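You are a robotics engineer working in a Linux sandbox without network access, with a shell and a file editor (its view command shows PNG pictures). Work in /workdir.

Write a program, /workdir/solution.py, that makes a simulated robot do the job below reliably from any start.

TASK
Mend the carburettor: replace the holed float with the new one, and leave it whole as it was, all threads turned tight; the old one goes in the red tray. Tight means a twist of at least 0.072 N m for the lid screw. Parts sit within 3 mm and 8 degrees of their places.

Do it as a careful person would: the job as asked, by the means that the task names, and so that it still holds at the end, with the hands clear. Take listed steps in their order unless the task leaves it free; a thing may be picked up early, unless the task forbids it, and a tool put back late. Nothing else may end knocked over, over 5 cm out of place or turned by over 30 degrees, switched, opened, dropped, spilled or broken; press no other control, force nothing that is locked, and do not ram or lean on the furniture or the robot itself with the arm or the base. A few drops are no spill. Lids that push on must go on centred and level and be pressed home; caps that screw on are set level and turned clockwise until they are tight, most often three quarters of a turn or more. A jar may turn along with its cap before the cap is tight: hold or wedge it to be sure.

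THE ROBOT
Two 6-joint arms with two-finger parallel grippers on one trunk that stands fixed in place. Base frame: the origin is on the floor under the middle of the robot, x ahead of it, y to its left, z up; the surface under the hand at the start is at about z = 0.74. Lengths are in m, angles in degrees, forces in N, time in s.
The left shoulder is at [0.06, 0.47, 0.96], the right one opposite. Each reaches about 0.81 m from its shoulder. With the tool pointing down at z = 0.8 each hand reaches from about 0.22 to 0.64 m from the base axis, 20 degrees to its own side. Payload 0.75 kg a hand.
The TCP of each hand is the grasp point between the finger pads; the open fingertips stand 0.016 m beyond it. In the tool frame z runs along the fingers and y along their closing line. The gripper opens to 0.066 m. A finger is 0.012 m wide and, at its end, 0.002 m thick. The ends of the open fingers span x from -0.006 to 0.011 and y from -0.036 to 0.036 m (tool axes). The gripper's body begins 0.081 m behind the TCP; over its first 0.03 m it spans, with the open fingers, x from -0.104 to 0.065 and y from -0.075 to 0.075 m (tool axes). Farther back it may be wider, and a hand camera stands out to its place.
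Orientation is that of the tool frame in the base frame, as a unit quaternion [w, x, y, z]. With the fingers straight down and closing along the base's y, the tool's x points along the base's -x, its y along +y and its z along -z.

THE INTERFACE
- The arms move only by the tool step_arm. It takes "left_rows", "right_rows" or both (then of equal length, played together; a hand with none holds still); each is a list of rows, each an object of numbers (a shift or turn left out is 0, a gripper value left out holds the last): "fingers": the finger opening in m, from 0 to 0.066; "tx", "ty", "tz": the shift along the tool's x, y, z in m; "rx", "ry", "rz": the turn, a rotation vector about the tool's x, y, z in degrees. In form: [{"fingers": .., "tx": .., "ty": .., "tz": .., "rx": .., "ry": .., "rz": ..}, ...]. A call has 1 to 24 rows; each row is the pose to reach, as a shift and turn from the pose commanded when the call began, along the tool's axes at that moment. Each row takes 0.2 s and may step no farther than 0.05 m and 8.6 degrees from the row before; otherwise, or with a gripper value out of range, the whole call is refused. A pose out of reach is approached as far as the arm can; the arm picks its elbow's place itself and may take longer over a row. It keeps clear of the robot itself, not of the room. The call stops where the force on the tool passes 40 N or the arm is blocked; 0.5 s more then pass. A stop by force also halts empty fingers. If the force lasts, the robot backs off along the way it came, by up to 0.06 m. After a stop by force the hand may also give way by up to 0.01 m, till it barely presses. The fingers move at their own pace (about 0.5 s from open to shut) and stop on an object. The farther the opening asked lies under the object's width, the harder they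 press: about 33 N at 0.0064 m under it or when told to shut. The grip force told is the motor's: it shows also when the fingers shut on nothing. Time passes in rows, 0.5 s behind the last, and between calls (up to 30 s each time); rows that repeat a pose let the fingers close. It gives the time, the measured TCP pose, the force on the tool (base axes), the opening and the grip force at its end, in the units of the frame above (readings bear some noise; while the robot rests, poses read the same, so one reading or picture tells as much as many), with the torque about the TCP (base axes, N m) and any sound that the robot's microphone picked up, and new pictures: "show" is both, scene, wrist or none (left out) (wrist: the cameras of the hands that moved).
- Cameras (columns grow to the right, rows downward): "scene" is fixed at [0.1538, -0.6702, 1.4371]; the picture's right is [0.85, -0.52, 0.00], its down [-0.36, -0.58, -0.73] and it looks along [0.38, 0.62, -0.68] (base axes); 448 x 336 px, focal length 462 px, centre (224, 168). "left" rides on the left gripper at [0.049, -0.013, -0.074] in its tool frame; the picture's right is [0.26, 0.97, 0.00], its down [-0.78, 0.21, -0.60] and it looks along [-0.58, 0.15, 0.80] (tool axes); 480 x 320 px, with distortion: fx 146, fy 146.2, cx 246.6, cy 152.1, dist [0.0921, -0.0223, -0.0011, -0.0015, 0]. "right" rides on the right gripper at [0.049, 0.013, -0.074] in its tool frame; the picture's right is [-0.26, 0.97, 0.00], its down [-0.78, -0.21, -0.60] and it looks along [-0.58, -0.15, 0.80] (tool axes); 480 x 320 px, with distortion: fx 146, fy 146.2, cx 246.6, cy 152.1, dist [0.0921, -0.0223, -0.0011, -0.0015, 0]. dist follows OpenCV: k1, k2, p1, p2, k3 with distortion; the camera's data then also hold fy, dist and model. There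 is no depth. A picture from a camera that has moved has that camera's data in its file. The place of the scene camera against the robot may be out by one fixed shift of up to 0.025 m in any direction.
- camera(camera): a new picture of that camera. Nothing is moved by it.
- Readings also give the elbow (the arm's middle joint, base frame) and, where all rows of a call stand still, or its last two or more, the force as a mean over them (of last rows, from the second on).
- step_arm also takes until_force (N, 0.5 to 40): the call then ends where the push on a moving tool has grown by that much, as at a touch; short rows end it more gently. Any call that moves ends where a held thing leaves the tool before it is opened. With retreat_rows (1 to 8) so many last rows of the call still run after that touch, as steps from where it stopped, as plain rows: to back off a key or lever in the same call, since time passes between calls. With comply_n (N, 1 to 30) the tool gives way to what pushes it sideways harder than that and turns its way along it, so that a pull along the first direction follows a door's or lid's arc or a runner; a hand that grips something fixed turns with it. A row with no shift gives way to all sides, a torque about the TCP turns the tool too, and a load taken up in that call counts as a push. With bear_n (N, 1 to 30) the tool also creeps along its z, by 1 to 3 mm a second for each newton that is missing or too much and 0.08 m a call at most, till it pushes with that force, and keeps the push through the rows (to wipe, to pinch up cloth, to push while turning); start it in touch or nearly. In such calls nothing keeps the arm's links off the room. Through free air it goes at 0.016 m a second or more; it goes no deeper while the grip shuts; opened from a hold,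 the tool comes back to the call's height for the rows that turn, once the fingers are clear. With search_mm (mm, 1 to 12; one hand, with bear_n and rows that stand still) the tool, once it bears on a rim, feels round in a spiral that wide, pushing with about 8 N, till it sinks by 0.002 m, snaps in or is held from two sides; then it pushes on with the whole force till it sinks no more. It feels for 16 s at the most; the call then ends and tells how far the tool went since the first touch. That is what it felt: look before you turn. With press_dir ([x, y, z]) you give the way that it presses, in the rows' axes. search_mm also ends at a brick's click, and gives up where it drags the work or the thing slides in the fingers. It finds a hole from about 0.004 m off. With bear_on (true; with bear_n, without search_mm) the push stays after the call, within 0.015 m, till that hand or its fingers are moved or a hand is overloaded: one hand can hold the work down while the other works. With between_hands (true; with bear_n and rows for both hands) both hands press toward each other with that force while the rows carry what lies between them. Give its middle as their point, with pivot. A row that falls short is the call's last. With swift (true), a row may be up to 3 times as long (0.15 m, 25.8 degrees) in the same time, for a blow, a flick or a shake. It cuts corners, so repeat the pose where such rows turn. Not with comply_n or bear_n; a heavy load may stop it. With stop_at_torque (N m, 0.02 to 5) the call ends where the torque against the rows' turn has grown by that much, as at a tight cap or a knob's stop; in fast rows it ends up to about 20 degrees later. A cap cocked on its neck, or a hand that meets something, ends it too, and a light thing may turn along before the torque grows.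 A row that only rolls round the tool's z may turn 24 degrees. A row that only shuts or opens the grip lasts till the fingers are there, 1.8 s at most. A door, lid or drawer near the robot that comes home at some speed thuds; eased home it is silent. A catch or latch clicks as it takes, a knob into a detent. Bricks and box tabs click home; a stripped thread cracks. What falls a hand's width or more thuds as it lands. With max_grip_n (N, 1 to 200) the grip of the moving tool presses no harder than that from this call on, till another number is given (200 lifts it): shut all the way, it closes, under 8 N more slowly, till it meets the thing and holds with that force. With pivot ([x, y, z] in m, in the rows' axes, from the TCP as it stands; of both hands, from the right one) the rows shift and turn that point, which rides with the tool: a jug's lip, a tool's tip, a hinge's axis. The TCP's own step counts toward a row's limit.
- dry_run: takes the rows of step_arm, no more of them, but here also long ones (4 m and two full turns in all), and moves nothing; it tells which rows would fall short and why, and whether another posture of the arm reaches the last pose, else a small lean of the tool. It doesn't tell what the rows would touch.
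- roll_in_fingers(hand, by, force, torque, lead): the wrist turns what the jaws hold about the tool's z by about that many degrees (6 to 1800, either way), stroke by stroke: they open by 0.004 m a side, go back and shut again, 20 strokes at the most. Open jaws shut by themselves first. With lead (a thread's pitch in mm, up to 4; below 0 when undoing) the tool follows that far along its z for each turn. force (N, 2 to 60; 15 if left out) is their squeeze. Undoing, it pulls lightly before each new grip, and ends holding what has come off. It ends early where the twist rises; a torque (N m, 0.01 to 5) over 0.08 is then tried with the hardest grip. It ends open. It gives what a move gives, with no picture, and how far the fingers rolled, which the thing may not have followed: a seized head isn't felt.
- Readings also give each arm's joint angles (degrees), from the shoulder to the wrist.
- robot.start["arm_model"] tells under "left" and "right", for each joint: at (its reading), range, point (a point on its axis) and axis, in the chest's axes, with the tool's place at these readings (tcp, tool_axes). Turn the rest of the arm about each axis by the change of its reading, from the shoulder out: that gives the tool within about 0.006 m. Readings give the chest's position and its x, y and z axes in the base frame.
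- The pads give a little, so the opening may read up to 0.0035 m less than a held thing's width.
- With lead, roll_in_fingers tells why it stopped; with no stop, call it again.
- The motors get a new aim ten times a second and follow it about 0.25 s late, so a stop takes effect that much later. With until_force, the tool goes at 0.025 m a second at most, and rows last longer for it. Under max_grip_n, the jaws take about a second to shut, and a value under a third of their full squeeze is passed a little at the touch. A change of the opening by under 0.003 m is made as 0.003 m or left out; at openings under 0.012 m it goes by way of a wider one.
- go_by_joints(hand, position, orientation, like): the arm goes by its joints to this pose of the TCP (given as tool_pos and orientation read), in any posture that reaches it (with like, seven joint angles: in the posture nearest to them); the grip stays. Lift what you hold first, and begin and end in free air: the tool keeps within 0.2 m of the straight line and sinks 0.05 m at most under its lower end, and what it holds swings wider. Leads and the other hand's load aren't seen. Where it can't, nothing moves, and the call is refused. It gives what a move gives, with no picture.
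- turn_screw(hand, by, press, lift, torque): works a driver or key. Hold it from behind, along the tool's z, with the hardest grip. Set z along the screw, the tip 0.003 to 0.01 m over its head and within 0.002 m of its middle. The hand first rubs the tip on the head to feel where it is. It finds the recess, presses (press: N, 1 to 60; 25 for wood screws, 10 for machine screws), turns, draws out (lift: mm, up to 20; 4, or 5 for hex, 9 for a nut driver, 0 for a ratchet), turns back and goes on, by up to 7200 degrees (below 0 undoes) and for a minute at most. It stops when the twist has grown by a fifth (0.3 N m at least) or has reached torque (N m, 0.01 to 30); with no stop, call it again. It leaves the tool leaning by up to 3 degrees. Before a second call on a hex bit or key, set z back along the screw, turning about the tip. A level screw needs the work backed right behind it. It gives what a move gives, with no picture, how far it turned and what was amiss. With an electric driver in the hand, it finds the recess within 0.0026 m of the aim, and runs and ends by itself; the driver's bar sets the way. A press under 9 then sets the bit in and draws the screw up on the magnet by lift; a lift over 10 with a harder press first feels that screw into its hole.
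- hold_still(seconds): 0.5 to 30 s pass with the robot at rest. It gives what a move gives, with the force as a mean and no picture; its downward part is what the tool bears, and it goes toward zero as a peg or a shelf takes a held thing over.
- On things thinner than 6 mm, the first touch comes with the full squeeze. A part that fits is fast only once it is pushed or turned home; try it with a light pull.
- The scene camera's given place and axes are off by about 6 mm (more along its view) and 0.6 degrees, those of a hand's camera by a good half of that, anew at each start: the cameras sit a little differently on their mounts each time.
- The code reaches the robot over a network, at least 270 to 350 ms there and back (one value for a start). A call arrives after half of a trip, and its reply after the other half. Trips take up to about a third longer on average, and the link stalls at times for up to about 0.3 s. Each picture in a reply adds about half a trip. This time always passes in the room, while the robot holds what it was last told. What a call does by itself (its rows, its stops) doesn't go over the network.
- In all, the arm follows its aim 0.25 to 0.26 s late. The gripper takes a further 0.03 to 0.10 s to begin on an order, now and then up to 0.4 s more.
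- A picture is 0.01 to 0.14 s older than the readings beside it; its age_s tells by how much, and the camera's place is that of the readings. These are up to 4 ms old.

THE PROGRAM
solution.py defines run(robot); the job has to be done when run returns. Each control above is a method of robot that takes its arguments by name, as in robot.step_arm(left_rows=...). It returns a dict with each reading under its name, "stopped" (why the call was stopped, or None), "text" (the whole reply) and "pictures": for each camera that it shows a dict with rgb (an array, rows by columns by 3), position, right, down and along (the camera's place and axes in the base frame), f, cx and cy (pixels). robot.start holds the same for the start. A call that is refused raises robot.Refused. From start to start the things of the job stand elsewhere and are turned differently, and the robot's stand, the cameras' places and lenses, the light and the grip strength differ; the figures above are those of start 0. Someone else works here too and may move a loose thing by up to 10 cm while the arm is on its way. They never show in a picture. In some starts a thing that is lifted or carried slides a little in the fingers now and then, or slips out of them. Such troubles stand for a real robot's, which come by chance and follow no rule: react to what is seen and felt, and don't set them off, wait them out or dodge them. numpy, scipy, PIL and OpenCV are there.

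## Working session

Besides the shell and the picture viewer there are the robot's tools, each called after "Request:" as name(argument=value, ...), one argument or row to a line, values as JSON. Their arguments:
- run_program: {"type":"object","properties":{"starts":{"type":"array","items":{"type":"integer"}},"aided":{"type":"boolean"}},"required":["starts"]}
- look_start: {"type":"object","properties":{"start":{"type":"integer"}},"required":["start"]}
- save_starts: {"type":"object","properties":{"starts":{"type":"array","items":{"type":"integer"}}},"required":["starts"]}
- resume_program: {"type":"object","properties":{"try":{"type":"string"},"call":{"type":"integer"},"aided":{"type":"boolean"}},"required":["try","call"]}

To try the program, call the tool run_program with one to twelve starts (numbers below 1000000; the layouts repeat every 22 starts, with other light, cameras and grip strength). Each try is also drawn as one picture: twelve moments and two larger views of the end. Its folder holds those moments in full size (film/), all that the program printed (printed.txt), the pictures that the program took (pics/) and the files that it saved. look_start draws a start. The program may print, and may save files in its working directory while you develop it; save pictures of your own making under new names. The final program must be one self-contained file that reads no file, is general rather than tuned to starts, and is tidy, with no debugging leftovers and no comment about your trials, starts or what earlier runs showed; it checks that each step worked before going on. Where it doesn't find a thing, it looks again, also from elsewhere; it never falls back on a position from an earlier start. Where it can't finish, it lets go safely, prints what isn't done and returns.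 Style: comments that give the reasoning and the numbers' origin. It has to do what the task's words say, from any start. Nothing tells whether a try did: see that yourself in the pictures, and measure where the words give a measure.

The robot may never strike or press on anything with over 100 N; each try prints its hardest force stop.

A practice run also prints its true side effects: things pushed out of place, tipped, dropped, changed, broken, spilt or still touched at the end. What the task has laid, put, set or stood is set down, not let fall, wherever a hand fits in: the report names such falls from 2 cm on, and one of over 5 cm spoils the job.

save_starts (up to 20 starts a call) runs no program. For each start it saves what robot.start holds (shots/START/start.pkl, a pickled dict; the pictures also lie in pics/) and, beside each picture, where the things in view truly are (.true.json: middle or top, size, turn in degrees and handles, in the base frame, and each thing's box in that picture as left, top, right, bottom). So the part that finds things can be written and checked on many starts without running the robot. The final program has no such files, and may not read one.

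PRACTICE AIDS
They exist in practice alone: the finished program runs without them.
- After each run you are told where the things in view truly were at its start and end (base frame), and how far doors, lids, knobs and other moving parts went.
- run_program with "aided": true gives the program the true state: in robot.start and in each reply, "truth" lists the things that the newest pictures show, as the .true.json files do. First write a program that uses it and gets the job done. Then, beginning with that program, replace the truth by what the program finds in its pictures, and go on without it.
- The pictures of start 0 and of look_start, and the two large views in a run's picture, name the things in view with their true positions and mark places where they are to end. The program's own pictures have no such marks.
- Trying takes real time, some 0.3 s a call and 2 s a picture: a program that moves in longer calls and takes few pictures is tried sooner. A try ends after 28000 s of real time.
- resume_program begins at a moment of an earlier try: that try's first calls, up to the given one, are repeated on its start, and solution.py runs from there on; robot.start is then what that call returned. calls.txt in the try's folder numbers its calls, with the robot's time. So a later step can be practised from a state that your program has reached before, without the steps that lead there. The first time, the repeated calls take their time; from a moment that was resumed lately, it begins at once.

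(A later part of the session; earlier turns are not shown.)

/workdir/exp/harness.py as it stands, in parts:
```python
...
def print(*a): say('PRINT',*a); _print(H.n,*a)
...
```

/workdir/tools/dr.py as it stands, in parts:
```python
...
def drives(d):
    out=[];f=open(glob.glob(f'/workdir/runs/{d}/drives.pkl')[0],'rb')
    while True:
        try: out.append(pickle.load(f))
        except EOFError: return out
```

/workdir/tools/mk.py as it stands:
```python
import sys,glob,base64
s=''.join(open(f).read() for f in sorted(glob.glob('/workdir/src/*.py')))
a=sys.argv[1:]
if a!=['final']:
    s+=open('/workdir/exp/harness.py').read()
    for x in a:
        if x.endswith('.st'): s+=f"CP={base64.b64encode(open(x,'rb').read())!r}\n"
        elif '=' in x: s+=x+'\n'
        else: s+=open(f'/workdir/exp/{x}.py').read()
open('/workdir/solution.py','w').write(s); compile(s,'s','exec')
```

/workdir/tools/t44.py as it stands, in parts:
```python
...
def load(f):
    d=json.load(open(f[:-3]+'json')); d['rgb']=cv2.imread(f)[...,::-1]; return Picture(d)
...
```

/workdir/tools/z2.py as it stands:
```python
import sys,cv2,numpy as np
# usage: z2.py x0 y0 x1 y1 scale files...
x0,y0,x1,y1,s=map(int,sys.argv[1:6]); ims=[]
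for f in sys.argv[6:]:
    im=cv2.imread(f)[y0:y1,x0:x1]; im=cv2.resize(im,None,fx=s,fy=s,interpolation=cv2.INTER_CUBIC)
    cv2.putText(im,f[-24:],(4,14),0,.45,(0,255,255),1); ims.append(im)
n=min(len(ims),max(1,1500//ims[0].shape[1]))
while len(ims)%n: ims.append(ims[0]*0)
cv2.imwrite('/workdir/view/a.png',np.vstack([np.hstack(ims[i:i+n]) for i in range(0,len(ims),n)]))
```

```bash
cd /workdir; sed -n '/=== dropped/,$p' runs/106_start152/log.txt | cut -c1-170; ./py tools/z2.py 170 40 320 160 2 $(ls runs/106_start152/p0*.png | tail -n +8 | head -25)
```

```text
  15    756  === dropped
  15    756  > fetch left left screw
  18    764   look l [-141.3   54.5   75.5] yaw -90 lean 9.8 65/93 True corr [-1.4 -4.  -0.2] 0.3
  20    766   look l [-139.9   56.7   38.5] yaw -90 lean 6.0 50/66 True corr [ 0.  -0.5 -0.8] 0.2
  20    766   screw False [ 5.9  0.8 26.4] left screw est [-138.    60.     7.3] y0 t0 ERR [84.  43.   4.3] true y-116 t77
  20    766  PRINT Trying again: the left screw is not where it was stood.
  20    766  > free_hand
  22    770  > search left left screw
  25    775   look l [-123.4   69.7  198.3] yaw -59 lean 0.3 38/48 True corr [0.4 0.2 0.2] 0.2
  25    775   spot True left screw est [-221.3   17.3    3.5] y14 t78 ERR [0.7 0.3 0.5] true y-116 t77
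  25    775      heading 14
  28    781   look l [-199.1   14.4  152.3] yaw -71 lean 0.5 42/49 True corr [0.2 0.2 0.1] 0.1
  28    781   spot True left screw est [-222.2   17.4    3.5] y14 t78 ERR [-0.2  0.4  0.5] true y-116 t77
  28    781      heading 14
  28    781  > glean left left screw
  32    790   look l [-215.2   19.1   56.9] yaw 14 lean 0.2 28/31 True corr [-0.1  0.4  0.1] 0.1
  32    790   spot True left screw est [-220.4   16.1    7.3] y0 t0 ERR [ 1.6 -0.9  4.3] true y-116 t77
  32    790      heading 0
  34    793   look l [-216.6   14.8   65.1] yaw -0 lean 0.2 85/102 True corr [0.  0.  0.7] 0.4
  34    793   spot True left screw est [-221.5   17.4    3.5] y11 t78 ERR [0.5 0.4 0.5] true y-116 t77
  34    793      heading 11
  36    797   look l [-213.8   17.2   56.4] yaw 11 lean 0.2 53/62 True corr [0. 0. 0.] 0.0
  36    797   spot True left screw est [-220.5   16.7    7.3] y0 t0 ERR [ 1.5 -0.3  4.3] true y-116 t77
  36    797      heading 0
  38    800   look l [-216.1   16.2   65.1] yaw -0 lean 0.4 86/98 True corr [ 0.1 -0.1  0.3] 0.1
  38    800   spot True left screw est [-220.2   17.5    7.3] y0 t0 ERR [1.8 0.5 4.3] true y-116 t77
  38    800      heading 0
  38    800   > fetch left left screw
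  40    805    look l [-221.8   13.6   77.1] yaw -90 lean 10.6 76/89 True corr [-0.1 -0.5  0.5] 0.2
  42    808    look l [-220.    16.6   41.4] yaw -90 lean 6.3 32/32 True corr [-0.2 -0.2 -0.2] 0.1
  42    808    screw True [ 8.2 -1.3 28.9] left screw est [-220.3   21.7    7.3] y0 t0 ERR [1.7 4.7 4.3] true y-116 t77
  43    811    down to z 11.7 off [-0.6  0.2 -0.5] fz 1.9 elbow 93
  44    811    look l [-220.9   18.8   25.4] yaw -90 lean 3.7 15/15 False corr [0. 0. 0.] 0.0
  44    811    screw True [ 4.7  0.6 13.4] left screw est [-220.3   22.5    7.3] y0 t0 ERR [1.7 5.5 4.3] true y-116 t77
  46    814    down to z 11.7 off [ 0.9 -2.4 -6.4] fz 2.5 elbow 91
  47    814    look l [-219.    16.8   19.4] yaw -90 lean 3.2 11/11 False corr [0. 0. 0.] 0.0
  47    814    screw True [ 6.6 -0.8  7.4] left screw est [-219.9   23.     7.3] y0 t0 ERR [2.1 6.  4.3] true y-116 t77
  49    817    down to z 11.7 off [ 1.1 -3.9 -6.6] fz 2.3 elbow 91
  50    817    look l [-218.8   16.8   19.3] yaw -90 lean 3.1 11/11 False corr [0. 0. 0.] 0.0
  50    817    screw True [ 6.6 -0.6  7.2] left screw est [-219.5   23.     7.3] y0 t0 ERR [2.5 6.  4.3] true y-116 t77
  52    820    down to z 11.7 off [ 1.1 -5.  -6.6] fz 1.5 elbow 91
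  53    820    look l [-218.7   16.8   19.3] yaw -90 lean 3.1 11/11 False corr [0. 0. 0.] 0.0
  53    820    screw True [ 6.6 -0.6  7.2] left screw est [-219.5   23.     7.3] y0 t0 ERR [2.5 6.  4.3] true y-116 t77
  55    823    down to z 11.7 off [ 1.3 -6.2 -6.6] fz 1.5 elbow 91
  56    823    look l [-218.7   16.8   19.3] yaw -90 lean 3.1 11/11 False corr [0. 0. 0.] 0.0
  56    823    screw True [ 6.5 -0.6  7.2] left screw est [-219.5   23.     7.3] y0 t0 ERR [2.5 6.  4.3] true y-116 t77
  58    826    down to z 11.7 off [ 1.5 -7.3 -6.6] fz 2.0 elbow 91
  59    826    look l [-218.7   16.8   19.3] yaw -90 lean 3.1 11/11 False corr [0. 0. 0.] 0.0
  59    826    screw True [ 6.5 -0.6  7.2] left screw est [-219.5   23.     7.3] y0 t0 ERR [2.5 6.  4.3] true y-116 t77
  61    830  PRINT Trying again: the fingers missed the left screw.
  61    830  > free_hand
  63    833  > search left left screw
  66    835   look l [-215.    14.4   20.1] yaw -89 lean 3.2 12/12 False corr [0. 0. 0.] 0.0
  66    835   spot True left screw est [-214.7    4.7    3.5] y103 t78 ERR [  7.3 -12.3   0.5] true y-116 t77
  66    835      heading 103
  70    840   look l [-215.    14.4   20.1] yaw -89 lean 3.2 12/12 False corr [0. 0. 0.] 0.0
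  70    840   spot True left screw est [-214.7    4.7    3.5] y103 t78 ERR [  7.3 -12.3   0.5] true y-116 t77
  70    840      heading 103
  70    840  > glean left left screw
  72    843   look l [-214.8   14.4   20.1] yaw -89 lean 3.2 9/9 False corr [0. 0. 0.] 0.0
  72    843   spot True left screw est [-214.7    4.5    3.5] y103 t78 ERR [  7.3 -12.5   0.5] true y-116 t77
  72    843      heading 103
  74    848   down to z 0.9 off [-0.3  7.5  3.4] fz 3.8 elbow 91
  75    849   down to z -1.1 off [-0.3  7.5  5.4] fz 3.4 elbow 91
  75    849   lowered 1.4
  77    852  PRINT Trying again: the fingers missed the left screw.
  77    852  > free_hand
  79    856  > search left left screw
  82    862   look l [-117.9   70.4  170.9] yaw -67 lean 7.6 63/85 True corr [ 0.2 -0.2  0.1] 0.1
  82    862   spot True left screw est [-213.8   -1.4    7.3] y0 t0 ERR [  8.2 -18.4   4.3] true y-116 t77
  82    862      heading 0
  85    868   look l [-159.7   62.2  149.3] yaw -68 lean 6.6 25/27 True corr [0.2 0.  0.1] 0.1
  85    868   spot True left screw est [-213.9   -1.3    7.3] y0 t0 ERR [  8.1 -18.3   4.3] true y-116 t77
  85    868      heading 0
  85    868  > fetch left left screw
  89    877   look l [-215.    85.8  100. ] yaw -92 lean 22.3 81/98 True corr [-0.3 -0.1 -0.2] 0.0
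  91    879   look l [-227.4  139.5   69. ] yaw -99 lean 23.7 31/43 True corr [-0.3 -0.  -0.8] 0.3
  91    879   screw True [-100.7   38.3  104.7] left screw est [-214.1    1.3    7.3] y0 t0 ERR [  7.9 -15.7   4.3] true y-116 t77
  92    881   down to z 44.0 off [-4.4 34.3 10.8] fz 0.0 elbow 132
  93    882   down to z 43.9 off [-4.  34.2 10.9] fz 0.8 elbow 132
  94    883   down to z 43.9 off [-4.  34.2 10.9] fz -1.1 elbow 132
  95    884   down to z 43.9 off [-4.  34.2 10.9] fz -0.9 elbow 132
  96    885   down to z 43.9 off [-4.  34.2 10.9] fz 0.3 elbow 132
  97    886   down to z 43.9 off [-4.  34.2 10.9] fz -0.3 elbow 132
  98    888   down to z 43.9 off [-4.  34.2 10.9] fz -1.5 elbow 132
  99    888   down to z 43.9 off [-4.  34.2 10.9] fz -0.4 elbow 132
 100    890   down to z 43.9 off [-4.  34.2 10.9] fz -0.3 elbow 132
 101    891   down to z 43.9 off [-4.  34.2 10.9] fz 0.1 elbow 132
 102    892   down to z 43.9 off [-4.  34.2 10.9] fz -0.2 elbow 132
 103    893   down to z 44.0 off [-4.  34.2 10.9] fz 0.4 elbow 132
 104    894   down to z 44.0 off [-4.  34.2 11. ] fz -1.1 elbow 132
 105    895   down to z 44.0 off [-4.  34.2 11. ] fz -0.3 elbow 132
 106    896   down to z 44.0 off [-4.  34.2 11. ] fz 0.4 elbow 132
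 107    898   down to z 44.0 off [-8.4 67.6  6.3] fz 0.3 elbow 132
 108    903   down to z 41.7 off [43.9 81.5 -1.8] fz 2.1 elbow 131
 109    908   down to z 38.2 off [91.9 25.3 19.2] fz -1.0 elbow 125
 110    911   down to z 52.1 off [ 41.2 -33.1  30.3] fz -0.8 elbow 121
 111    916   down to z 64.5 off [ -6.2 -19.1   7.7] fz 1.6 elbow 122
 112    920   down to z 46.9 off [ 28.1 -22.8   6.8] fz 1.6 elbow 124
 112    920   down to z 46.9 off [ 28.1 -22.8   6.8] fz 1.6 elbow 124
 112    920   down to z 46.9 off [ 28.1 -22.8   6.8] fz 1.6 elbow 124
 113    925   down to z 45.0 off [-11.7   5.3  -8.4] fz -2.7 elbow 126
 114    928   down to z 36.5 off [26.4 44.5 -3.8] fz -3.1 elbow 129
 114    928   down to z 36.5 off [26.4 44.5 -3.8] fz -3.1 elbow 129
 114    928   down to z 36.5 off [26.4 44.5 -3.8] fz -3.1 elbow 129
 114    928   down to z 36.5 off [26.4 44.5 -3.8] fz -3.1 elbow 129
 115    932   down to z 32.8 off [44.1 33.3 -6.1] fz -3.5 elbow 126
 116    937   down to z 29.8 off [60.  22.3  4.7] fz -4.2 elbow 123
 117    942   down to z 33.7 off [56.5  8.9 15.3] fz 0.7 elbow 122
 118    947   down to z 40.9 off [49.5  9.4  5.5] fz 0.9 elbow 121
 119    952   down to z 39.6 off [47.1  6.6  2.8] fz 2.5 elbow 121
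 120    957   down to z 37.6 off [41.8  3.3  7.7] fz -2.9 elbow 121
 121    962   down to z 39.0 off [52.5  8.   6. ] fz -3.6 elbow 120
 122    967   down to z 38.9 off [61.  -0.9 12.4] fz -3.0 elbow 119
 123    970   down to z 46.6 off [ 22.3 -20.2  17.6] fz -1.9 elbow 116
 124    974   down to z 53.1 off [ 14.6 -13.4  12.7] fz -0.8 elbow 117
 125    979   down to z 42.0 off [ 54.2 -17.2  18. ] fz 1.8 elbow 117
 125    979   down to z 42.0 off [ 54.2 -17.2  18. ] fz 1.8 elbow 117
 125    979   down to z 42.0 off [ 54.2 -17.2  18. ] fz 1.8 elbow 117
 126    982   down to z 53.1 off [  8.3 -25.3  13.1] fz 0.6 elbow 116
 127    987   down to z 46.3 off [ 33.4 -19.3  15.4] fz -1.1 elbow 117
 127    987   down to z 46.3 off [ 33.4 -19.3  15.4] fz -1.1 elbow 117
 128    992   down to z 47.2 off [ 43.2 -10.7  11.5] fz 1.4 elbow 117
 129    996   down to z 45.7 off [ 43.3 -21.6  18.5] fz -0.5 elbow 116
 130   1001   down to z 48.4 off [ 32.2 -26.2  19. ] fz -0.1 elbow 116
 131   1006   down to z 50.0 off [ 29.6 -25.5  17.2] fz 0.7 elbow 116
 132   1010   down to z 49.9 off [ 25.5 -31.9  21. ] fz 1.3 elbow 115
 133   1015   down to z 51.7 off [ 14.5 -32.7  18.4] fz -0.8 elbow 116
 134   1019   down to z 51.3 off [  9.8 -33.3  19. ] fz 1.1 elbow 116
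 135   1023   down to z 51.4 off [  3.9 -35.8  19.9] fz -1.2 elbow 116
 136   1027   down to z 52.0 off [ -5.7 -38.1  23.5] fz 0.2 elbow 115
 137   1032   down to z 54.0 off [-11.6 -40.1  19.8] fz 1.6 elbow 115
 138   1033   down to z 53.1 off [-33.7 -27.6  18.1] fz -2.9 elbow 115
 139   1034   down to z 51.9 off [-19.2 -32.8  19.4] fz -2.2 elbow 115
 140   1035   down to z 51.9 off [-19.2 -32.8  19.4] fz -2.4 elbow 115
 141   1036   down to z 51.9 off [-19.2 -32.8  19.4] fz -3.3 elbow 115
 142   1037   down to z 51.9 off [-19.2 -32.8  19.4] fz -2.7 elbow 115
 143   1038   down to z 51.9 off [-19.2 -32.8  19.4] fz -3.5 elbow 115
 144   1039   down to z 51.9 off [-19.2 -32.8  19.4] fz -2.2 elbow 115
 145   1040   down to z 51.9 off [-19.2 -32.8  19.4] fz -2.2 elbow 115
 146   1041   down to z 51.9 off [-19.2 -32.8  19.4] fz -2.7 elbow 115
 147   1042   down to z 51.9 off [-19.2 -32.8  19.4] fz -3.1 elbow 115
 148   1044   down to z 51.9 off [-19.2 -32.8  19.4] fz -3.4 elbow 115
 149   1045   down to z 51.9 off [-19.2 -32.8  19.4] fz -2.3 elbow 115
 150   1046   down to z 51.9 off [-19.2 -32.8  19.4] fz -3.1 elbow 115
 151   1047   down to z 51.9 off [-19.2 -32.8  19.4] fz -2.7 elbow 115
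 152   1048   down to z 51.9 off [-19.2 -32.8  19.4] fz -2.2 elbow 115
 153   1049   down to z 51.9 off [-19.2 -32.8  19.4] fz -3.0 elbow 115
 154   1050   down to z 51.9 off [-19.2 -32.8  19.4] fz -2.5 elbow 115
 155   1051   down to z 51.9 off [-19.2 -32.8  19.4] fz -3.3 elbow 115
 156   1052   down to z 51.9 off [-19.2 -32.8  19.4] fz -1.8 elbow 115
 157   1053   down to z 51.9 off [-19.2 -32.8  19.4] fz -1.9 elbow 115
 158   1054   down to z 51.9 off [-19.2 -32.8  19.4] fz -2.8 elbow 115
 159   1055   down to z 51.9 off [-19.2 -32.8  19.4] fz -3.2 elbow 115
 160   1056   down to z 51.9 off [-19.2 -32.8  19.4] fz -2.7 elbow 115
 161   1058   down to z 51.9 off [-19.2 -32.8  19.4] fz -2.6 elbow 115
 162   1059   down to z 51.9 off [-19.3 -32.7  19.4] fz -2.5 elbow 115
 163   1060   down to z 51.9 off [-19.2 -32.7  19.4] fz -2.9 elbow 115
 164   1061   down to z 51.9 off [-19.2 -32.7  19.4] fz -2.4 elbow 115
 165   1062   down to z 51.9 off [-19.2 -32.7  19.4] fz -2.8 elbow 115
 166   1063   down to z 51.9 off [-19.2 -32.7  19.4] fz -3.0 elbow 115
 167   1064   down to z 51.9 off [-19.2 -32.7  19.4] fz -2.9 elbow 115
 168   1065   down to z 51.9 off [-19.2 -32.7  19.4] fz -2.7 elbow 115
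 169   1066   down to z 51.9 off [-19.2 -32.7  19.5] fz -2.4 elbow 115
 170   1067   down to z 51.9 off [-19.2 -32.7  19.4] fz -3.4 elbow 115
 171   1068   down to z 51.9 off [-19.2 -32.7  19.4] fz -3.0 elbow 115
 172   1069   down to z 51.9 off [-19.2 -32.7  19.4] fz -2.1 elbow 115
 173   1070   down to z 51.9 off [-19.2 -32.7  19.4] fz -2.6 elbow 115
 174   1072   down to z 51.9 off [-19.2 -32.7  19.4] fz -2.3 elbow 115
 175   1073   down to z 51.9 off [-19.2 -32.7  19.4] fz -2.4 elbow 115
 176   1074   down to z 51.9 off [-19.2 -32.7  19.4] fz -2.8 elbow 115
 177   1075   down to z 51.9 off [-19.2 -32.7  19.4] fz -3.3 elbow 115
 178   1076   down to z 51.9 off [-19.2 -32.7  19.4] fz -2.6 elbow 115
 179   1077   down to z 51.9 off [-19.2 -32.7  19.4] fz -2.3 elbow 115
 180   1078   down to z 51.9 off [-19.2 -32.7  19.4] fz -1.8 elbow 115
 181   1079   down to z 51.9 off [-19.2 -32.7  19.4] fz -3.1 elbow 115
 182   1080   down to z 51.9 off [-19.2 -32.7  19.4] fz -3.5 elbow 115
 183   1081   down to z 51.9 off [-19.2 -32.7  19.4] fz -2.7 elbow 115
 184   1082   down to z 51.9 off [-19.2 -32.7  19.4] fz -2.4 elbow 115
 185   1084   down to z 51.9 off [-19.2 -32.7  19.4] fz -2.1 elbow 115
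 186   1085   down to z 51.9 off [-19.2 -32.7  19.4] fz -3.2 elbow 115
 187   1086   down to z 51.9 off [-19.2 -32.7  19.4] fz -3.1 elbow 115
 188   1087   down to z 51.9 off [-19.2 -32.7  19.4] fz -2.9 elbow 115
 189   1088   down to z 51.9 off [-19.2 -32.7  19.4] fz -2.3 elbow 115
 190   1089   down to z 51.9 off [-19.2 -32.7  19.4] fz -2.3 elbow 115
 191   1090   down to z 51.9 off [-19.2 -32.7  19.4] fz -3.1 elbow 115
 192   1091   down to z 51.9 off [-19.2 -32.7  19.4] fz -2.8 elbow 115
 193   1092   down to z 51.9 off [-19.2 -32.7  19.4] fz -2.6 elbow 115
 194   1093   down to z 51.9 off [-19.2 -32.7  19.4] fz -3.4 elbow 115
 195   1094   down to z 51.9 off [-19.2 -32.7  19.4] fz -2.6 elbow 115
 196   1095   down to z 51.9 off [-19.2 -32.7  19.4] fz -2.9 elbow 115
 197   1096   down to z 51.9 off [-19.2 -32.7  19.4] fz -3.6 elbow 115
 198   1098   down to z 51.9 off [-19.2 -32.7  19.4] fz -3.0 elbow 115
 199   1099   down to z 51.9 off [-19.2 -32.7  19.4] fz -1.7 elbow 115
 200   1100   down to z 51.9 off [-19.2 -32.7  19.4] fz -1.5 elbow 115
 201   1101   down to z 51.9 off [-19.2 -32.7  19.4] fz -2.6 elbow 115
 202   1102   down to z 51.9 off [-19.2 -32.7  19.4] fz -2.7 elbow 115
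 203   1103   down to z 51.9 off [-19.2 -32.7  19.4] fz -2.9 elbow 115
 204   1104   down to z 51.9 off [-19.2 -32.7  19.4] fz -2.1 elbow 115
 205   1105   down to z 51.9 off [-19.2 -32.7  19.4] fz -2.7 elbow 115
 206   1106   down to z 51.9 off [-19.2 -32.7  19.4] fz -3.0 elbow 115
 207   1107   down to z 51.9 off [-19.2 -32.7  19.4] fz -3.0 elbow 115
 208   1108   down to z 51.9 off [-19.2 -32.7  19.4] fz -2.6 elbow 115
 209   1109   down to z 51.9 off [-19.2 -32.7  19.4] fz -2.3 elbow 115
 210   1110   down to z 51.9 off [-19.2 -32.7  19.4] fz -1.9 elbow 115
 211   1112   down to z 51.9 off [-19.2 -32.7  19.4] fz -2.1 elbow 115
 212   1113   down to z 51.9 off [-19.3 -32.7  19.4] fz -3.1 elbow 115
 213   1114   down to z 51.9 off [-19.3 -32.7  19.4] fz -2.7 elbow 115
 214   1115   down to z 51.9 off [-19.3 -32.7  19.4] fz -3.1 elbow 115
 215   1116   down to z 51.9 off [-19.3 -32.7  19.4] fz -2.0 elbow 115
 216   1117   down to z 51.9 off [-19.3 -32.7  19.4] fz -2.8 elbow 115
 217   1118   down to z 51.9 off [-19.3 -32.7  19.4] fz -2.6 elbow 115
 218   1119   down to z 51.9 off [-19.3 -32.7  19.4] fz -2.7 elbow 115
 219   1120   down to z 51.9 off [-19.3 -32.7  19.4] fz -3.2 elbow 115
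 220   1121   down to z 51.9 off [-19.3 -32.7  19.4] fz -2.4 elbow 115
 221   1122   down to z 51.9 off [-19.3 -32.7  19.4] fz -2.6 elbow 115
 222   1123   down to z 51.9 off [-19.3 -32.7  19.4] fz -3.8 elbow 115
 223   1124   down to z 51.9 off [-19.3 -32.7  19.4] fz -2.8 elbow 115
 224   1126   down to z 51.9 off [-19.3 -32.7  19.4] fz -3.6 elbow 115
 225   1126   down to z 51.9 off [-19.3 -32.7  19.4] fz -2.9 elbow 115
 226   1128   down to z 51.9 off [-19.3 -32.7  19.4] fz -2.0 elbow 115
 227   1129   down to z 51.9 off [-19.3 -32.7  19.4] fz -1.6 elbow 115
 228   1130   down to z 51.9 off [-19.3 -32.7  19.4] fz -2.5 elbow 115
 229   1131   down to z 51.9 off [-19.3 -32.7  19.4] fz -3.0 elbow 115
 230   1132   down to z 51.9 off [-19.3 -32.7  19.4] fz -3.0 elbow 115
 231   1133   down to z 51.9 off [-19.3 -32.7  19.4] fz -2.4 elbow 115
 232   1134   down to z 51.9 off [-19.3 -32.7  19.4] fz -2.6 elbow 115
 233   1135   down to z 51.9 off [-19.3 -32.7  19.4] fz -3.2 elbow 115
 234   1136   down to z 51.9 off [-19.3 -32.7  19.4] fz -2.8 elbow 115
 235   1137   down to z 51.9 off [-19.3 -32.7  19.4] fz -2.3 elbow 115
 236   1138   down to z 51.9 off [-19.3 -32.7  19.4] fz -2.1 elbow 115
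 237   1140   down to z 51.9 off [-19.3 -32.7  19.4] fz -2.5 elbow 115
 238   1141   down to z 51.9 off [-19.3 -32.7  19.4] fz -2.5 elbow 115
 239   1142   down to z 51.9 off [-19.3 -32.7  19.4] fz -3.3 elbow 115
 240   1143   down to z 51.9 off [-19.3 -32.7  19.4] fz -2.5 elbow 115
 241   1144   down to z 51.9 off [-19.3 -32.7  19.4] fz -2.5 elbow 115
 242   1145   down to z 51.9 off [-19.3 -32.7  19.4] fz -2.4 elbow 115
 243   1146   down to z 51.9 off [-19.3 -32.7  19.4] fz -2.2 elbow 115
 244   1147   down to z 51.9 off [-19.3 -32.7  19.4] fz -2.1 elbow 115
 245   1148   down to z 51.9 off [-19.3 -32.7  19.4] fz -2.6 elbow 115
 246   1149   down to z 51.9 off [-19.3 -32.7  19.4] fz -3.0 elbow 115
 247   1150   down to z 51.9 off [-19.3 -32.7  19.4] fz -2.0 elbow 115
 248   1151   down to z 51.9 off [-19.3 -32.7  19.4] fz -2.8 elbow 115
 249   1152   down to z 51.9 off [-19.3 -32.7  19.4] fz -3.4 elbow 115
 250   1154   down to z 51.9 off [-19.3 -32.7  19.4] fz -2.5 elbow 115
 251   1155   down to z 51.9 off [-19.3 -32.7  19.4] fz -2.9 elbow 115
 252   1156   down to z 51.9 off [-21.3 -30.1  18.9] fz -2.6 elbow 115
 253   1157   down to z 51.6 off [-20.3 -31.4  19.1] fz -2.4 elbow 115
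 254   1158   down to z 51.6 off [-20.3 -31.4  19.1] fz -2.5 elbow 115
 255   1159   down to z 51.6 off [-25.2 -27.8  19.3] fz -2.8 elbow 115
 256   1160   down to z 51.7 off [-22.7 -29.5  19.2] fz -2.8 elbow 115
 257   1161   down to z 51.7 off [-23.6 -22.2  20.3] fz -3.1 elbow 115
 258   1162   down to z 52.3 off [-23.5 -25.1  21.3] fz -3.4 elbow 114
 259   1166   down to z 53.0 off [  1.4 -18.4  33.9] fz 1.4 elbow 110
 260   1171   down to z 59.7 off [  0.  -28.1  52.8] fz 1.8 elbow 105
 261   1176   down to z 72.4 off [  2.2 -10.3  58.6] fz -1.6 elbow 98
 262   1182   down to z 81.5 off [  8.4 -25.4  91. ] fz -0.4 elbow 90
 263   1184   down to z 137.0 off [ 25.3  23.3 155.4] fz -1.1 elbow 65
 264   1185   down to z 244.3 off [ 7.4  3.3 48.5] fz -1.5 elbow 65
 265   1186   down to z 244.5 off [ 7.   3.1 49. ] fz -0.7 elbow 65
 266   1187   down to z 244.9 off [ 6.7  2.6 50.1] fz -0.1 elbow 65
 267   1188   down to z 245.6 off [ 6.8  2.3 49.9] fz -0.1 elbow 65
 268   1189   down to z 245.8 off [ 6.   1.5 51.7] fz -0.2 elbow 65
 269   1190   down to z 246.9 off [ 5.5  1.6 53.7] fz -0.2 elbow 66
 270   1191   down to z 248.3 off [ 1.9 -3.  61.9] fz -0.8 elbow 66
 271   1192   down to z 281.7 off [-2.8 -4.7 37.5] fz -0.8 elbow 66
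 272   1193   down to z 286.1 off [-5.1 -6.9 41.4] fz -1.7 elbow 66
 273   1197   down to z 290.3 off [-21.2 -27.9  51.9] fz 0.0 elbow 66
 274   1199   down to z 297.6 off [-15.2 -10.6  77.2] fz -2.8 elbow 63
 275   1200   down to z 344.3 off [ -9.1 -10.6  42.5] fz -2.6 elbow 62
 276   1201   down to z 350.3 off [ -9.9 -10.8  43. ] fz -3.7 elbow 61
 277   1202   down to z 353.6 off [-11.  -11.3  43.7] fz -2.8 elbow 61
 278   1203   down to z 355.5 off [-12.7 -11.3  47.5] fz -1.9 elbow 61
 279   1204   down to z 358.4 off [-14.  -11.2  50.4] fz -0.5 elbow 61
 280   1205   down to z 361.3 off [-14.4 -10.3  52.1] fz 0.1 elbow 62
 281   1206   down to z 363.6 off [-15.5 -11.1  53.4] fz -1.8 elbow 62
 282   1207   down to z 365.4 off [-14.8 -12.2  59.9] fz -3.8 elbow 61
 283   1209   down to z 397.4 off [-5.4 -9.3 37.9] fz -3.0 elbow 58
 284   1210   down to z 402.5 off [ -2.2 -13.1  37.8] fz -3.2 elbow 55
 285   1212   down to z 405.0 off [  1.  -16.6  45.5] fz -2.4 elbow 51
 286   1217   down to z 410.1 off [  1.3 -39.2  28. ] fz 1.9 elbow 48
 287   1222   down to z 404.3 off [  0.2 -27.7  27.3] fz -0.2 elbow 47
 288   1228   down to z 401.0 off [  4.2 -32.6  14.8] fz 1.7 elbow 45
 289   1232   down to z 393.1 off [  1.8 -28.3  13.2] fz 2.1 elbow 45
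 290   1236   down to z 388.2 off [  1.5 -25.5  11.9] fz 0.6 elbow 46
 291   1240   down to z 385.0 off [  2.3 -24.7  10.4] fz 1.3 elbow 45
 292   1244   down to z 382.6 off [  1.1 -23.7   8.4] fz 0.9 elbow 46
 293   1250   down to z 369.5 off [ -5.7 -37.7  15.6] fz 2.1 elbow 54
 293   1250   down to z 369.5 off [ -5.7 -37.7  15.6] fz 2.1 elbow 54
 293   1250   down to z 369.5 off [ -5.7 -37.7  15.6] fz 2.1 elbow 54
 293   1250   down to z 369.5 off [ -5.7 -37.7  15.6] fz 2.1 elbow 54
 293   1250   down to z 369.5 off [ -5.7 -37.7  15.6] fz 2.1 elbow 54
 293   1250   down to z 369.5 off [ -5.7 -37.7  15.6] fz 2.1 elbow 54
 293   1250   down to z 369.5 off [ -5.7 -37.7  15.6] fz 2.1 elbow 54
 293   1250   down to z 369.5 off [ -5.7 -37.7  15.6] fz 2.1 elbow 54
 293   1250   down to z 369.5 off [ -5.7 -37.7  15.6] fz 2.1 elbow 54
 293   1250   down to z 369.5 off [ -5.7 -37.7  15.6] fz 2.1 elbow 54
 293   1250   down to z 369.5 off [ -5.7 -37.7  15.6] fz 2.1 elbow 54
 294   1254   down to z 349.5 off [  7.  -29.8   3. ] fz -0.4 elbow 48
 295   1258   down to z 333.2 off [ -0.4 -28.5  14.5] fz 2.0 elbow 50
 296   1262   down to z 330.6 off [  9.3 -30.7   3.5] fz 2.6 elbow 48
 297   1266   down to z 323.8 off [  0.3 -24.7  13.2] fz 2.0 elbow 50
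 298   1270   down to z 325.2 off [ 10.6 -24.6   3.4] fz 1.2 elbow 50
 299   1275   down to z 313.9 off [ -1.  -14.2  19.4] fz 0.7 elbow 62
 299   1275   down to z 313.9 off [ -1.  -14.2  19.4] fz 0.7 elbow 62
 299   1275   down to z 313.9 off [ -1.  -14.2  19.4] fz 0.7 elbow 62
 299   1275   down to z 313.9 off [ -1.  -14.2  19.4] fz 0.7 elbow 62
 299   1275   down to z 313.9 off [ -1.  -14.2  19.4] fz 0.7 elbow 62
 299   1275   down to z 313.9 off [ -1.  -14.2  19.4] fz 0.7 elbow 62
 299   1275   down to z 313.9 off [ -1.  -14.2  19.4] fz 0.7 elbow 62
 299   1275   down to z 313.9 off [ -1.  -14.2  19.4] fz 0.7 elbow 62
 299   1275   down to z 313.9 off [ -1.  -14.2  19.4] fz 0.7 elbow 62
 299   1275   down to z 313.9 off [ -1.  -14.2  19.4] fz 0.7 elbow 62
 299   1275   down to z 313.9 off [ -1.  -14.2  19.4] fz 0.7 elbow 62
 299   1275   down to z 313.9 off [ -1.  -14.2  19.4] fz 0.7 elbow 62
 299   1275   down to z 313.9 off [ -1.  -14.2  19.4] fz 0.7 elbow 62
 299   1275   down to z 313.9 off [ -1.  -14.2  19.4] fz 0.7 elbow 62
 299   1275   down to z 313.9 off [ -1.  -14.2  19.4] fz 0.7 elbow 62
 300   1280   down to z 293.2 off [ 29.5 -17.9   4.7] fz 1.1 elbow 56
 301   1284   down to z 275.4 off [ 12.9 -14.2  13.5] fz 0.2 elbow 62
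 302   1289   down to z 253.2 off [27.8 14.4 36.4] fz 0.0 elbow 68
 302   1289   down to z 253.2 off [27.8 14.4 36.4] fz 0.0 elbow 68
 302   1289   down to z 253.2 off [27.8 14.4 36.4] fz 0.0 elbow 68
 302   1289   down to z 253.2 off [27.8 14.4 36.4] fz 0.0 elbow 68
 302   1289   down to z 253.2 off [27.8 14.4 36.4] fz 0.0 elbow 68
 302   1289   down to z 253.2 off [27.8 14.4 36.4] fz 0.0 elbow 68
 302   1289   down to z 253.2 off [27.8 14.4 36.4] fz 0.0 elbow 68
 302   1289   down to z 253.2 off [27.8 14.4 36.4] fz 0.0 elbow 68
 303   1295   down to z 243.0 off [73.5 -2.4 -0.5] fz 0.5 elbow 58
 304   1300   down to z 219.2 off [44.2 -5.9  4. ] fz -0.7 elbow 65
 305   1302   down to z 209.2 off [ 56.8 -19.6   0.2] fz -1.3 elbow 64
 306   1303   down to z 201.6 off [ 50.9 -12.8   8. ] fz -0.3 elbow 63
 307   1304   down to z 201.7 off [ 50.8 -12.3   7.8] fz -2.0 elbow 63
 308   1305   down to z 201.7 off [ 49.7 -13.6   7.8] fz -0.5 elbow 63
 309   1306   down to z 201.6 off [ 50.  -14.    8.8] fz -1.8 elbow 62
 310   1308   down to z 202.1 off [ 50.2 -13.4   8.3] fz -0.9 elbow 62
 311   1309   down to z 202.1 off [ 50.9 -15.4   9.8] fz -1.1 elbow 61
 312   1310   down to z 202.8 off [ 50.8 -15.2   8.8] fz -0.7 elbow 61
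 313   1311   down to z 202.7 off [ 50.7 -15.6   9.6] fz -1.8 elbow 61
 314   1312   down to z 203.0 off [ 50.4 -16.    9.9] fz -1.6 elbow 60
 315   1313   down to z 203.3 off [ 51.  -17.6   9.9] fz -1.9 elbow 59
 316   1314   down to z 203.5 off [ 51.4 -17.3   9.9] fz -1.5 elbow 59
 317   1315   down to z 203.6 off [ 50.8 -19.4  10.8] fz -1.0 elbow 58
 318   1316   down to z 204.1 off [ 51.7 -18.8  11.6] fz -1.2 elbow 58
 319   1317   down to z 204.7 off [ 51.2 -21.2  11.9] fz -1.7 elbow 57
 320   1318   down to z 205.1 off [ 52.1 -21.2  11.9] fz -0.7 elbow 56
 321   1319   down to z 210.8 off [ 25.4 -11.7   6.8] fz -2.2 elbow 55
 322   1320   down to z 211.2 off [ 24.6 -13.8   7.7] fz -0.7 elbow 54
 323   1322   down to z 211.8 off [ 25.6 -13.3   7.3] fz -1.8 elbow 54
 324   1323   down to z 211.9 off [ 25.9 -13.4   7.8] fz -1.7 elbow 53
 325   1324   down to z 212.2 off [ 24.9 -15.7   8. ] fz -1.6 elbow 52
 326   1325   down to z 212.4 off [ 26.  -15.8   8.1] fz -1.9 elbow 52
 327   1326   down to z 212.6 off [ 25.8 -15.6   7.9] fz -1.3 elbow 51
 328   1327   down to z 212.6 off [ 25.9 -16.8   8.2] fz -2.4 elbow 50
 329   1328   down to z 212.7 off [ 24.5 -17.9   8.4] fz -1.5 elbow 50
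 330   1329   down to z 212.9 off [ 25.5 -18.6   9.3] fz -1.8 elbow 49
 331   1330   down to z 213.4 off [ 26.1 -20.1   9.6] fz -2.4 elbow 48
 332   1331   down to z 213.8 off [ 23.4 -21.9   9.9] fz -1.5 elbow 47
 333   1332   down to z 214.2 off [ 24.7 -22.4  10.8] fz -1.5 elbow 47
 334   1333   down to z 214.8 off [ 24.8 -23.6  10.4] fz -1.1 elbow 46
 335   1334   down to z 214.9 off [ 24.4 -25.9  11.5] fz -1.8 elbow 45
 336   1336   down to z 215.5 off [ 22.6 -28.1  12.1] fz -2.3 elbow 43
 337   1337   down to z 216.1 off [ 22.3 -29.3  12.7] fz -2.2 elbow 42
 338   1338   down to z 216.7 off [ 21.8 -32.2  13.4] fz -3.3 elbow 41
 339   1339   down to z 217.3 off [ 19.7 -34.2  14.2] fz -3.0 elbow 40
 340   1340   down to z 218.0 off [ 19.  -36.1  15.1] fz -2.5 elbow 38
 341   1341   down to z 218.8 off [ 18.8 -40.   15.9] fz -2.7 elbow 36
 342   1342   down to z 219.6 off [ 14.3 -45.5  17.8] fz -1.8 elbow 34
 343   1343   down to z 220.9 off [ -27.9 -106.7   37.5] fz 1.0 elbow 12
 343   1343  PRINT Trying again: the left hand cannot reach that far.
 343   1343  > free_hand
 344   1345  FAILED the left hand cannot reach that far
```

View /workdir/view/a.png

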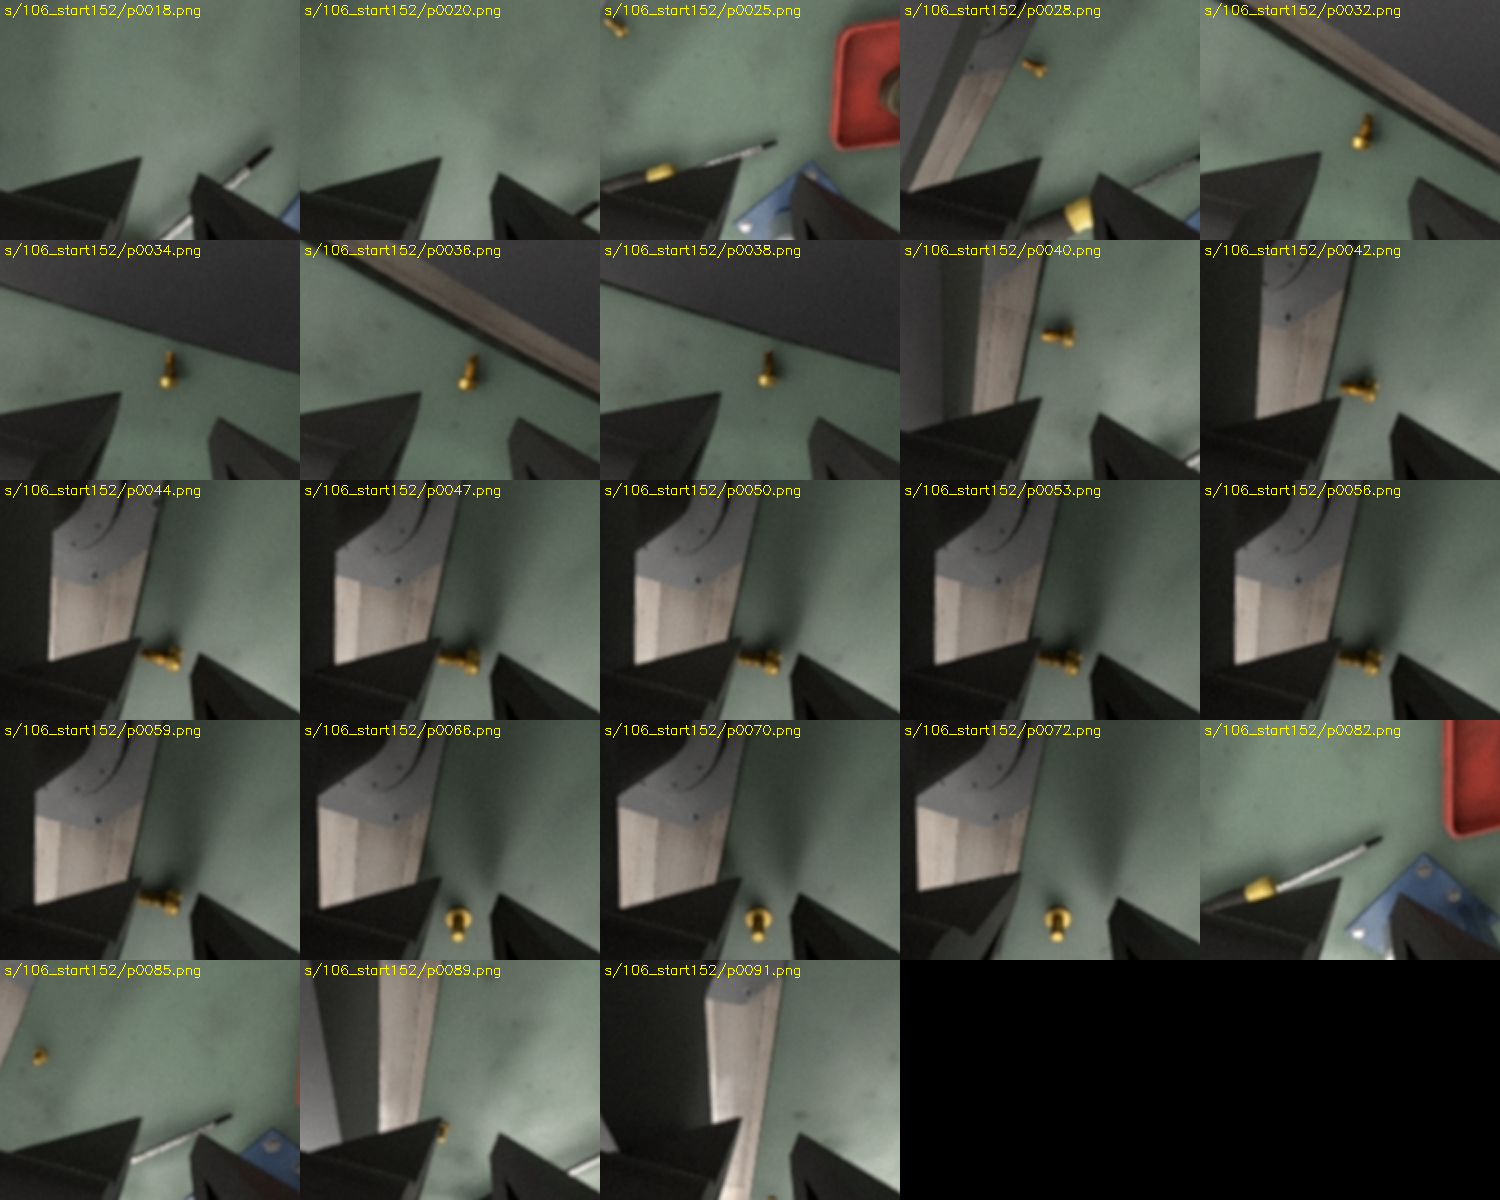

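```bash
cd /workdir; python tools/mk.py final; ./py - <<'EOF'
import pickle,glob,numpy as np
def rd(f):
    L=[]
    with open(f,'rb') as h:
        while 1:
            try: L.append(pickle.load(h))
            except EOFError: return L
def m(d): return np.linalg.norm((d['cmd']-d['read'])[:3,3])*1000
A=[]
for f in sorted(glob.glob('runs/09[0-9]_*/drives.pkl')+glob.glob('runs/10[0-5]_*/drives.pkl')):
    for d in rd(f):
        if not d['stop']: A.append((round(m(d),1),f.split('/')[1],d['n'],round(d['f'][2]),round(d['T1'][2,3]*1000)))
print(len(A),np.percentile([a[0] for a in A],[50,90,99,99.9,100])); print(sorted(A)[-14:])
print([(d['n'],round(m(d)),d['stop']) for d in rd('runs/106_start152/drives.pkl') if 38<d['n']<95])
EOF
grep -rhi "short\|clear of" runs/0[0-2]*/printed.txt | sort | uniq -c | sort -rn | head -8 | cut -c1-300
```

```text
28786 [ 7.9 26.7 36.8 42.6 77.8]
[(np.float64(43.3), '100_start129', 351, -14, 88), (np.float64(43.4), '100_start135', 380, -14, 89), (np.float64(43.5), '093_start91', 320, -16, 90), (np.float64(43.9), '092_start1', 1186, -14, 88), (np.float64(43.9), '097_start125', 240, -4, 90), (np.float64(44.0), '093_start104', 251, -4, 88), (np.float64(44.3), '100_start111', 287, -4, 79), (np.float64(44.4), '093_start117', 266, -4, 88), (np.float64(44.7), '097_start126', 282, -3, 89), (np.float64(45.1), '093_start98', 376, -12, 89), (np.float64(45.2), '097_start135', 312, -20, 90), (np.float64(47.9), '093_start98', 349, -13, 90), (np.float64(65.9), '093_start122', 258, -4, 168), (np.float64(77.8), '093_start113', 283, 1, 75)]
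[(39, 18, None), (41, 12, None), (43, 11, None), (45, 35, None), (46, 31, None), (48, 48, None), (49, 42, None), (51, 59, None), (52, 54, None), (54, 70, None), (55, 65, None), (57, 81, None), (58, 76, None), (63, 97, None), (64, 225, None), (65, 286, None), (67, 272, None), (68, 300, None), (69, 322, None), (71, 273, None), (73, 270, None), (74, 261, None), (75, 260, None), (79, 260, None), (80, 276, None), (81, 304, None), (83, 287, None), (84, 273, None), (86, 271, None), (87, 262, None), (88, 235, None), (90, 244, None), (92, 197, None), (93, 209, None), (94, 235, None)]
      1 right hand out of reach, approached as far as the arm can: row 11 (row 11: the arm is stretched; short by 0.023 m and 2.0 degrees)
```

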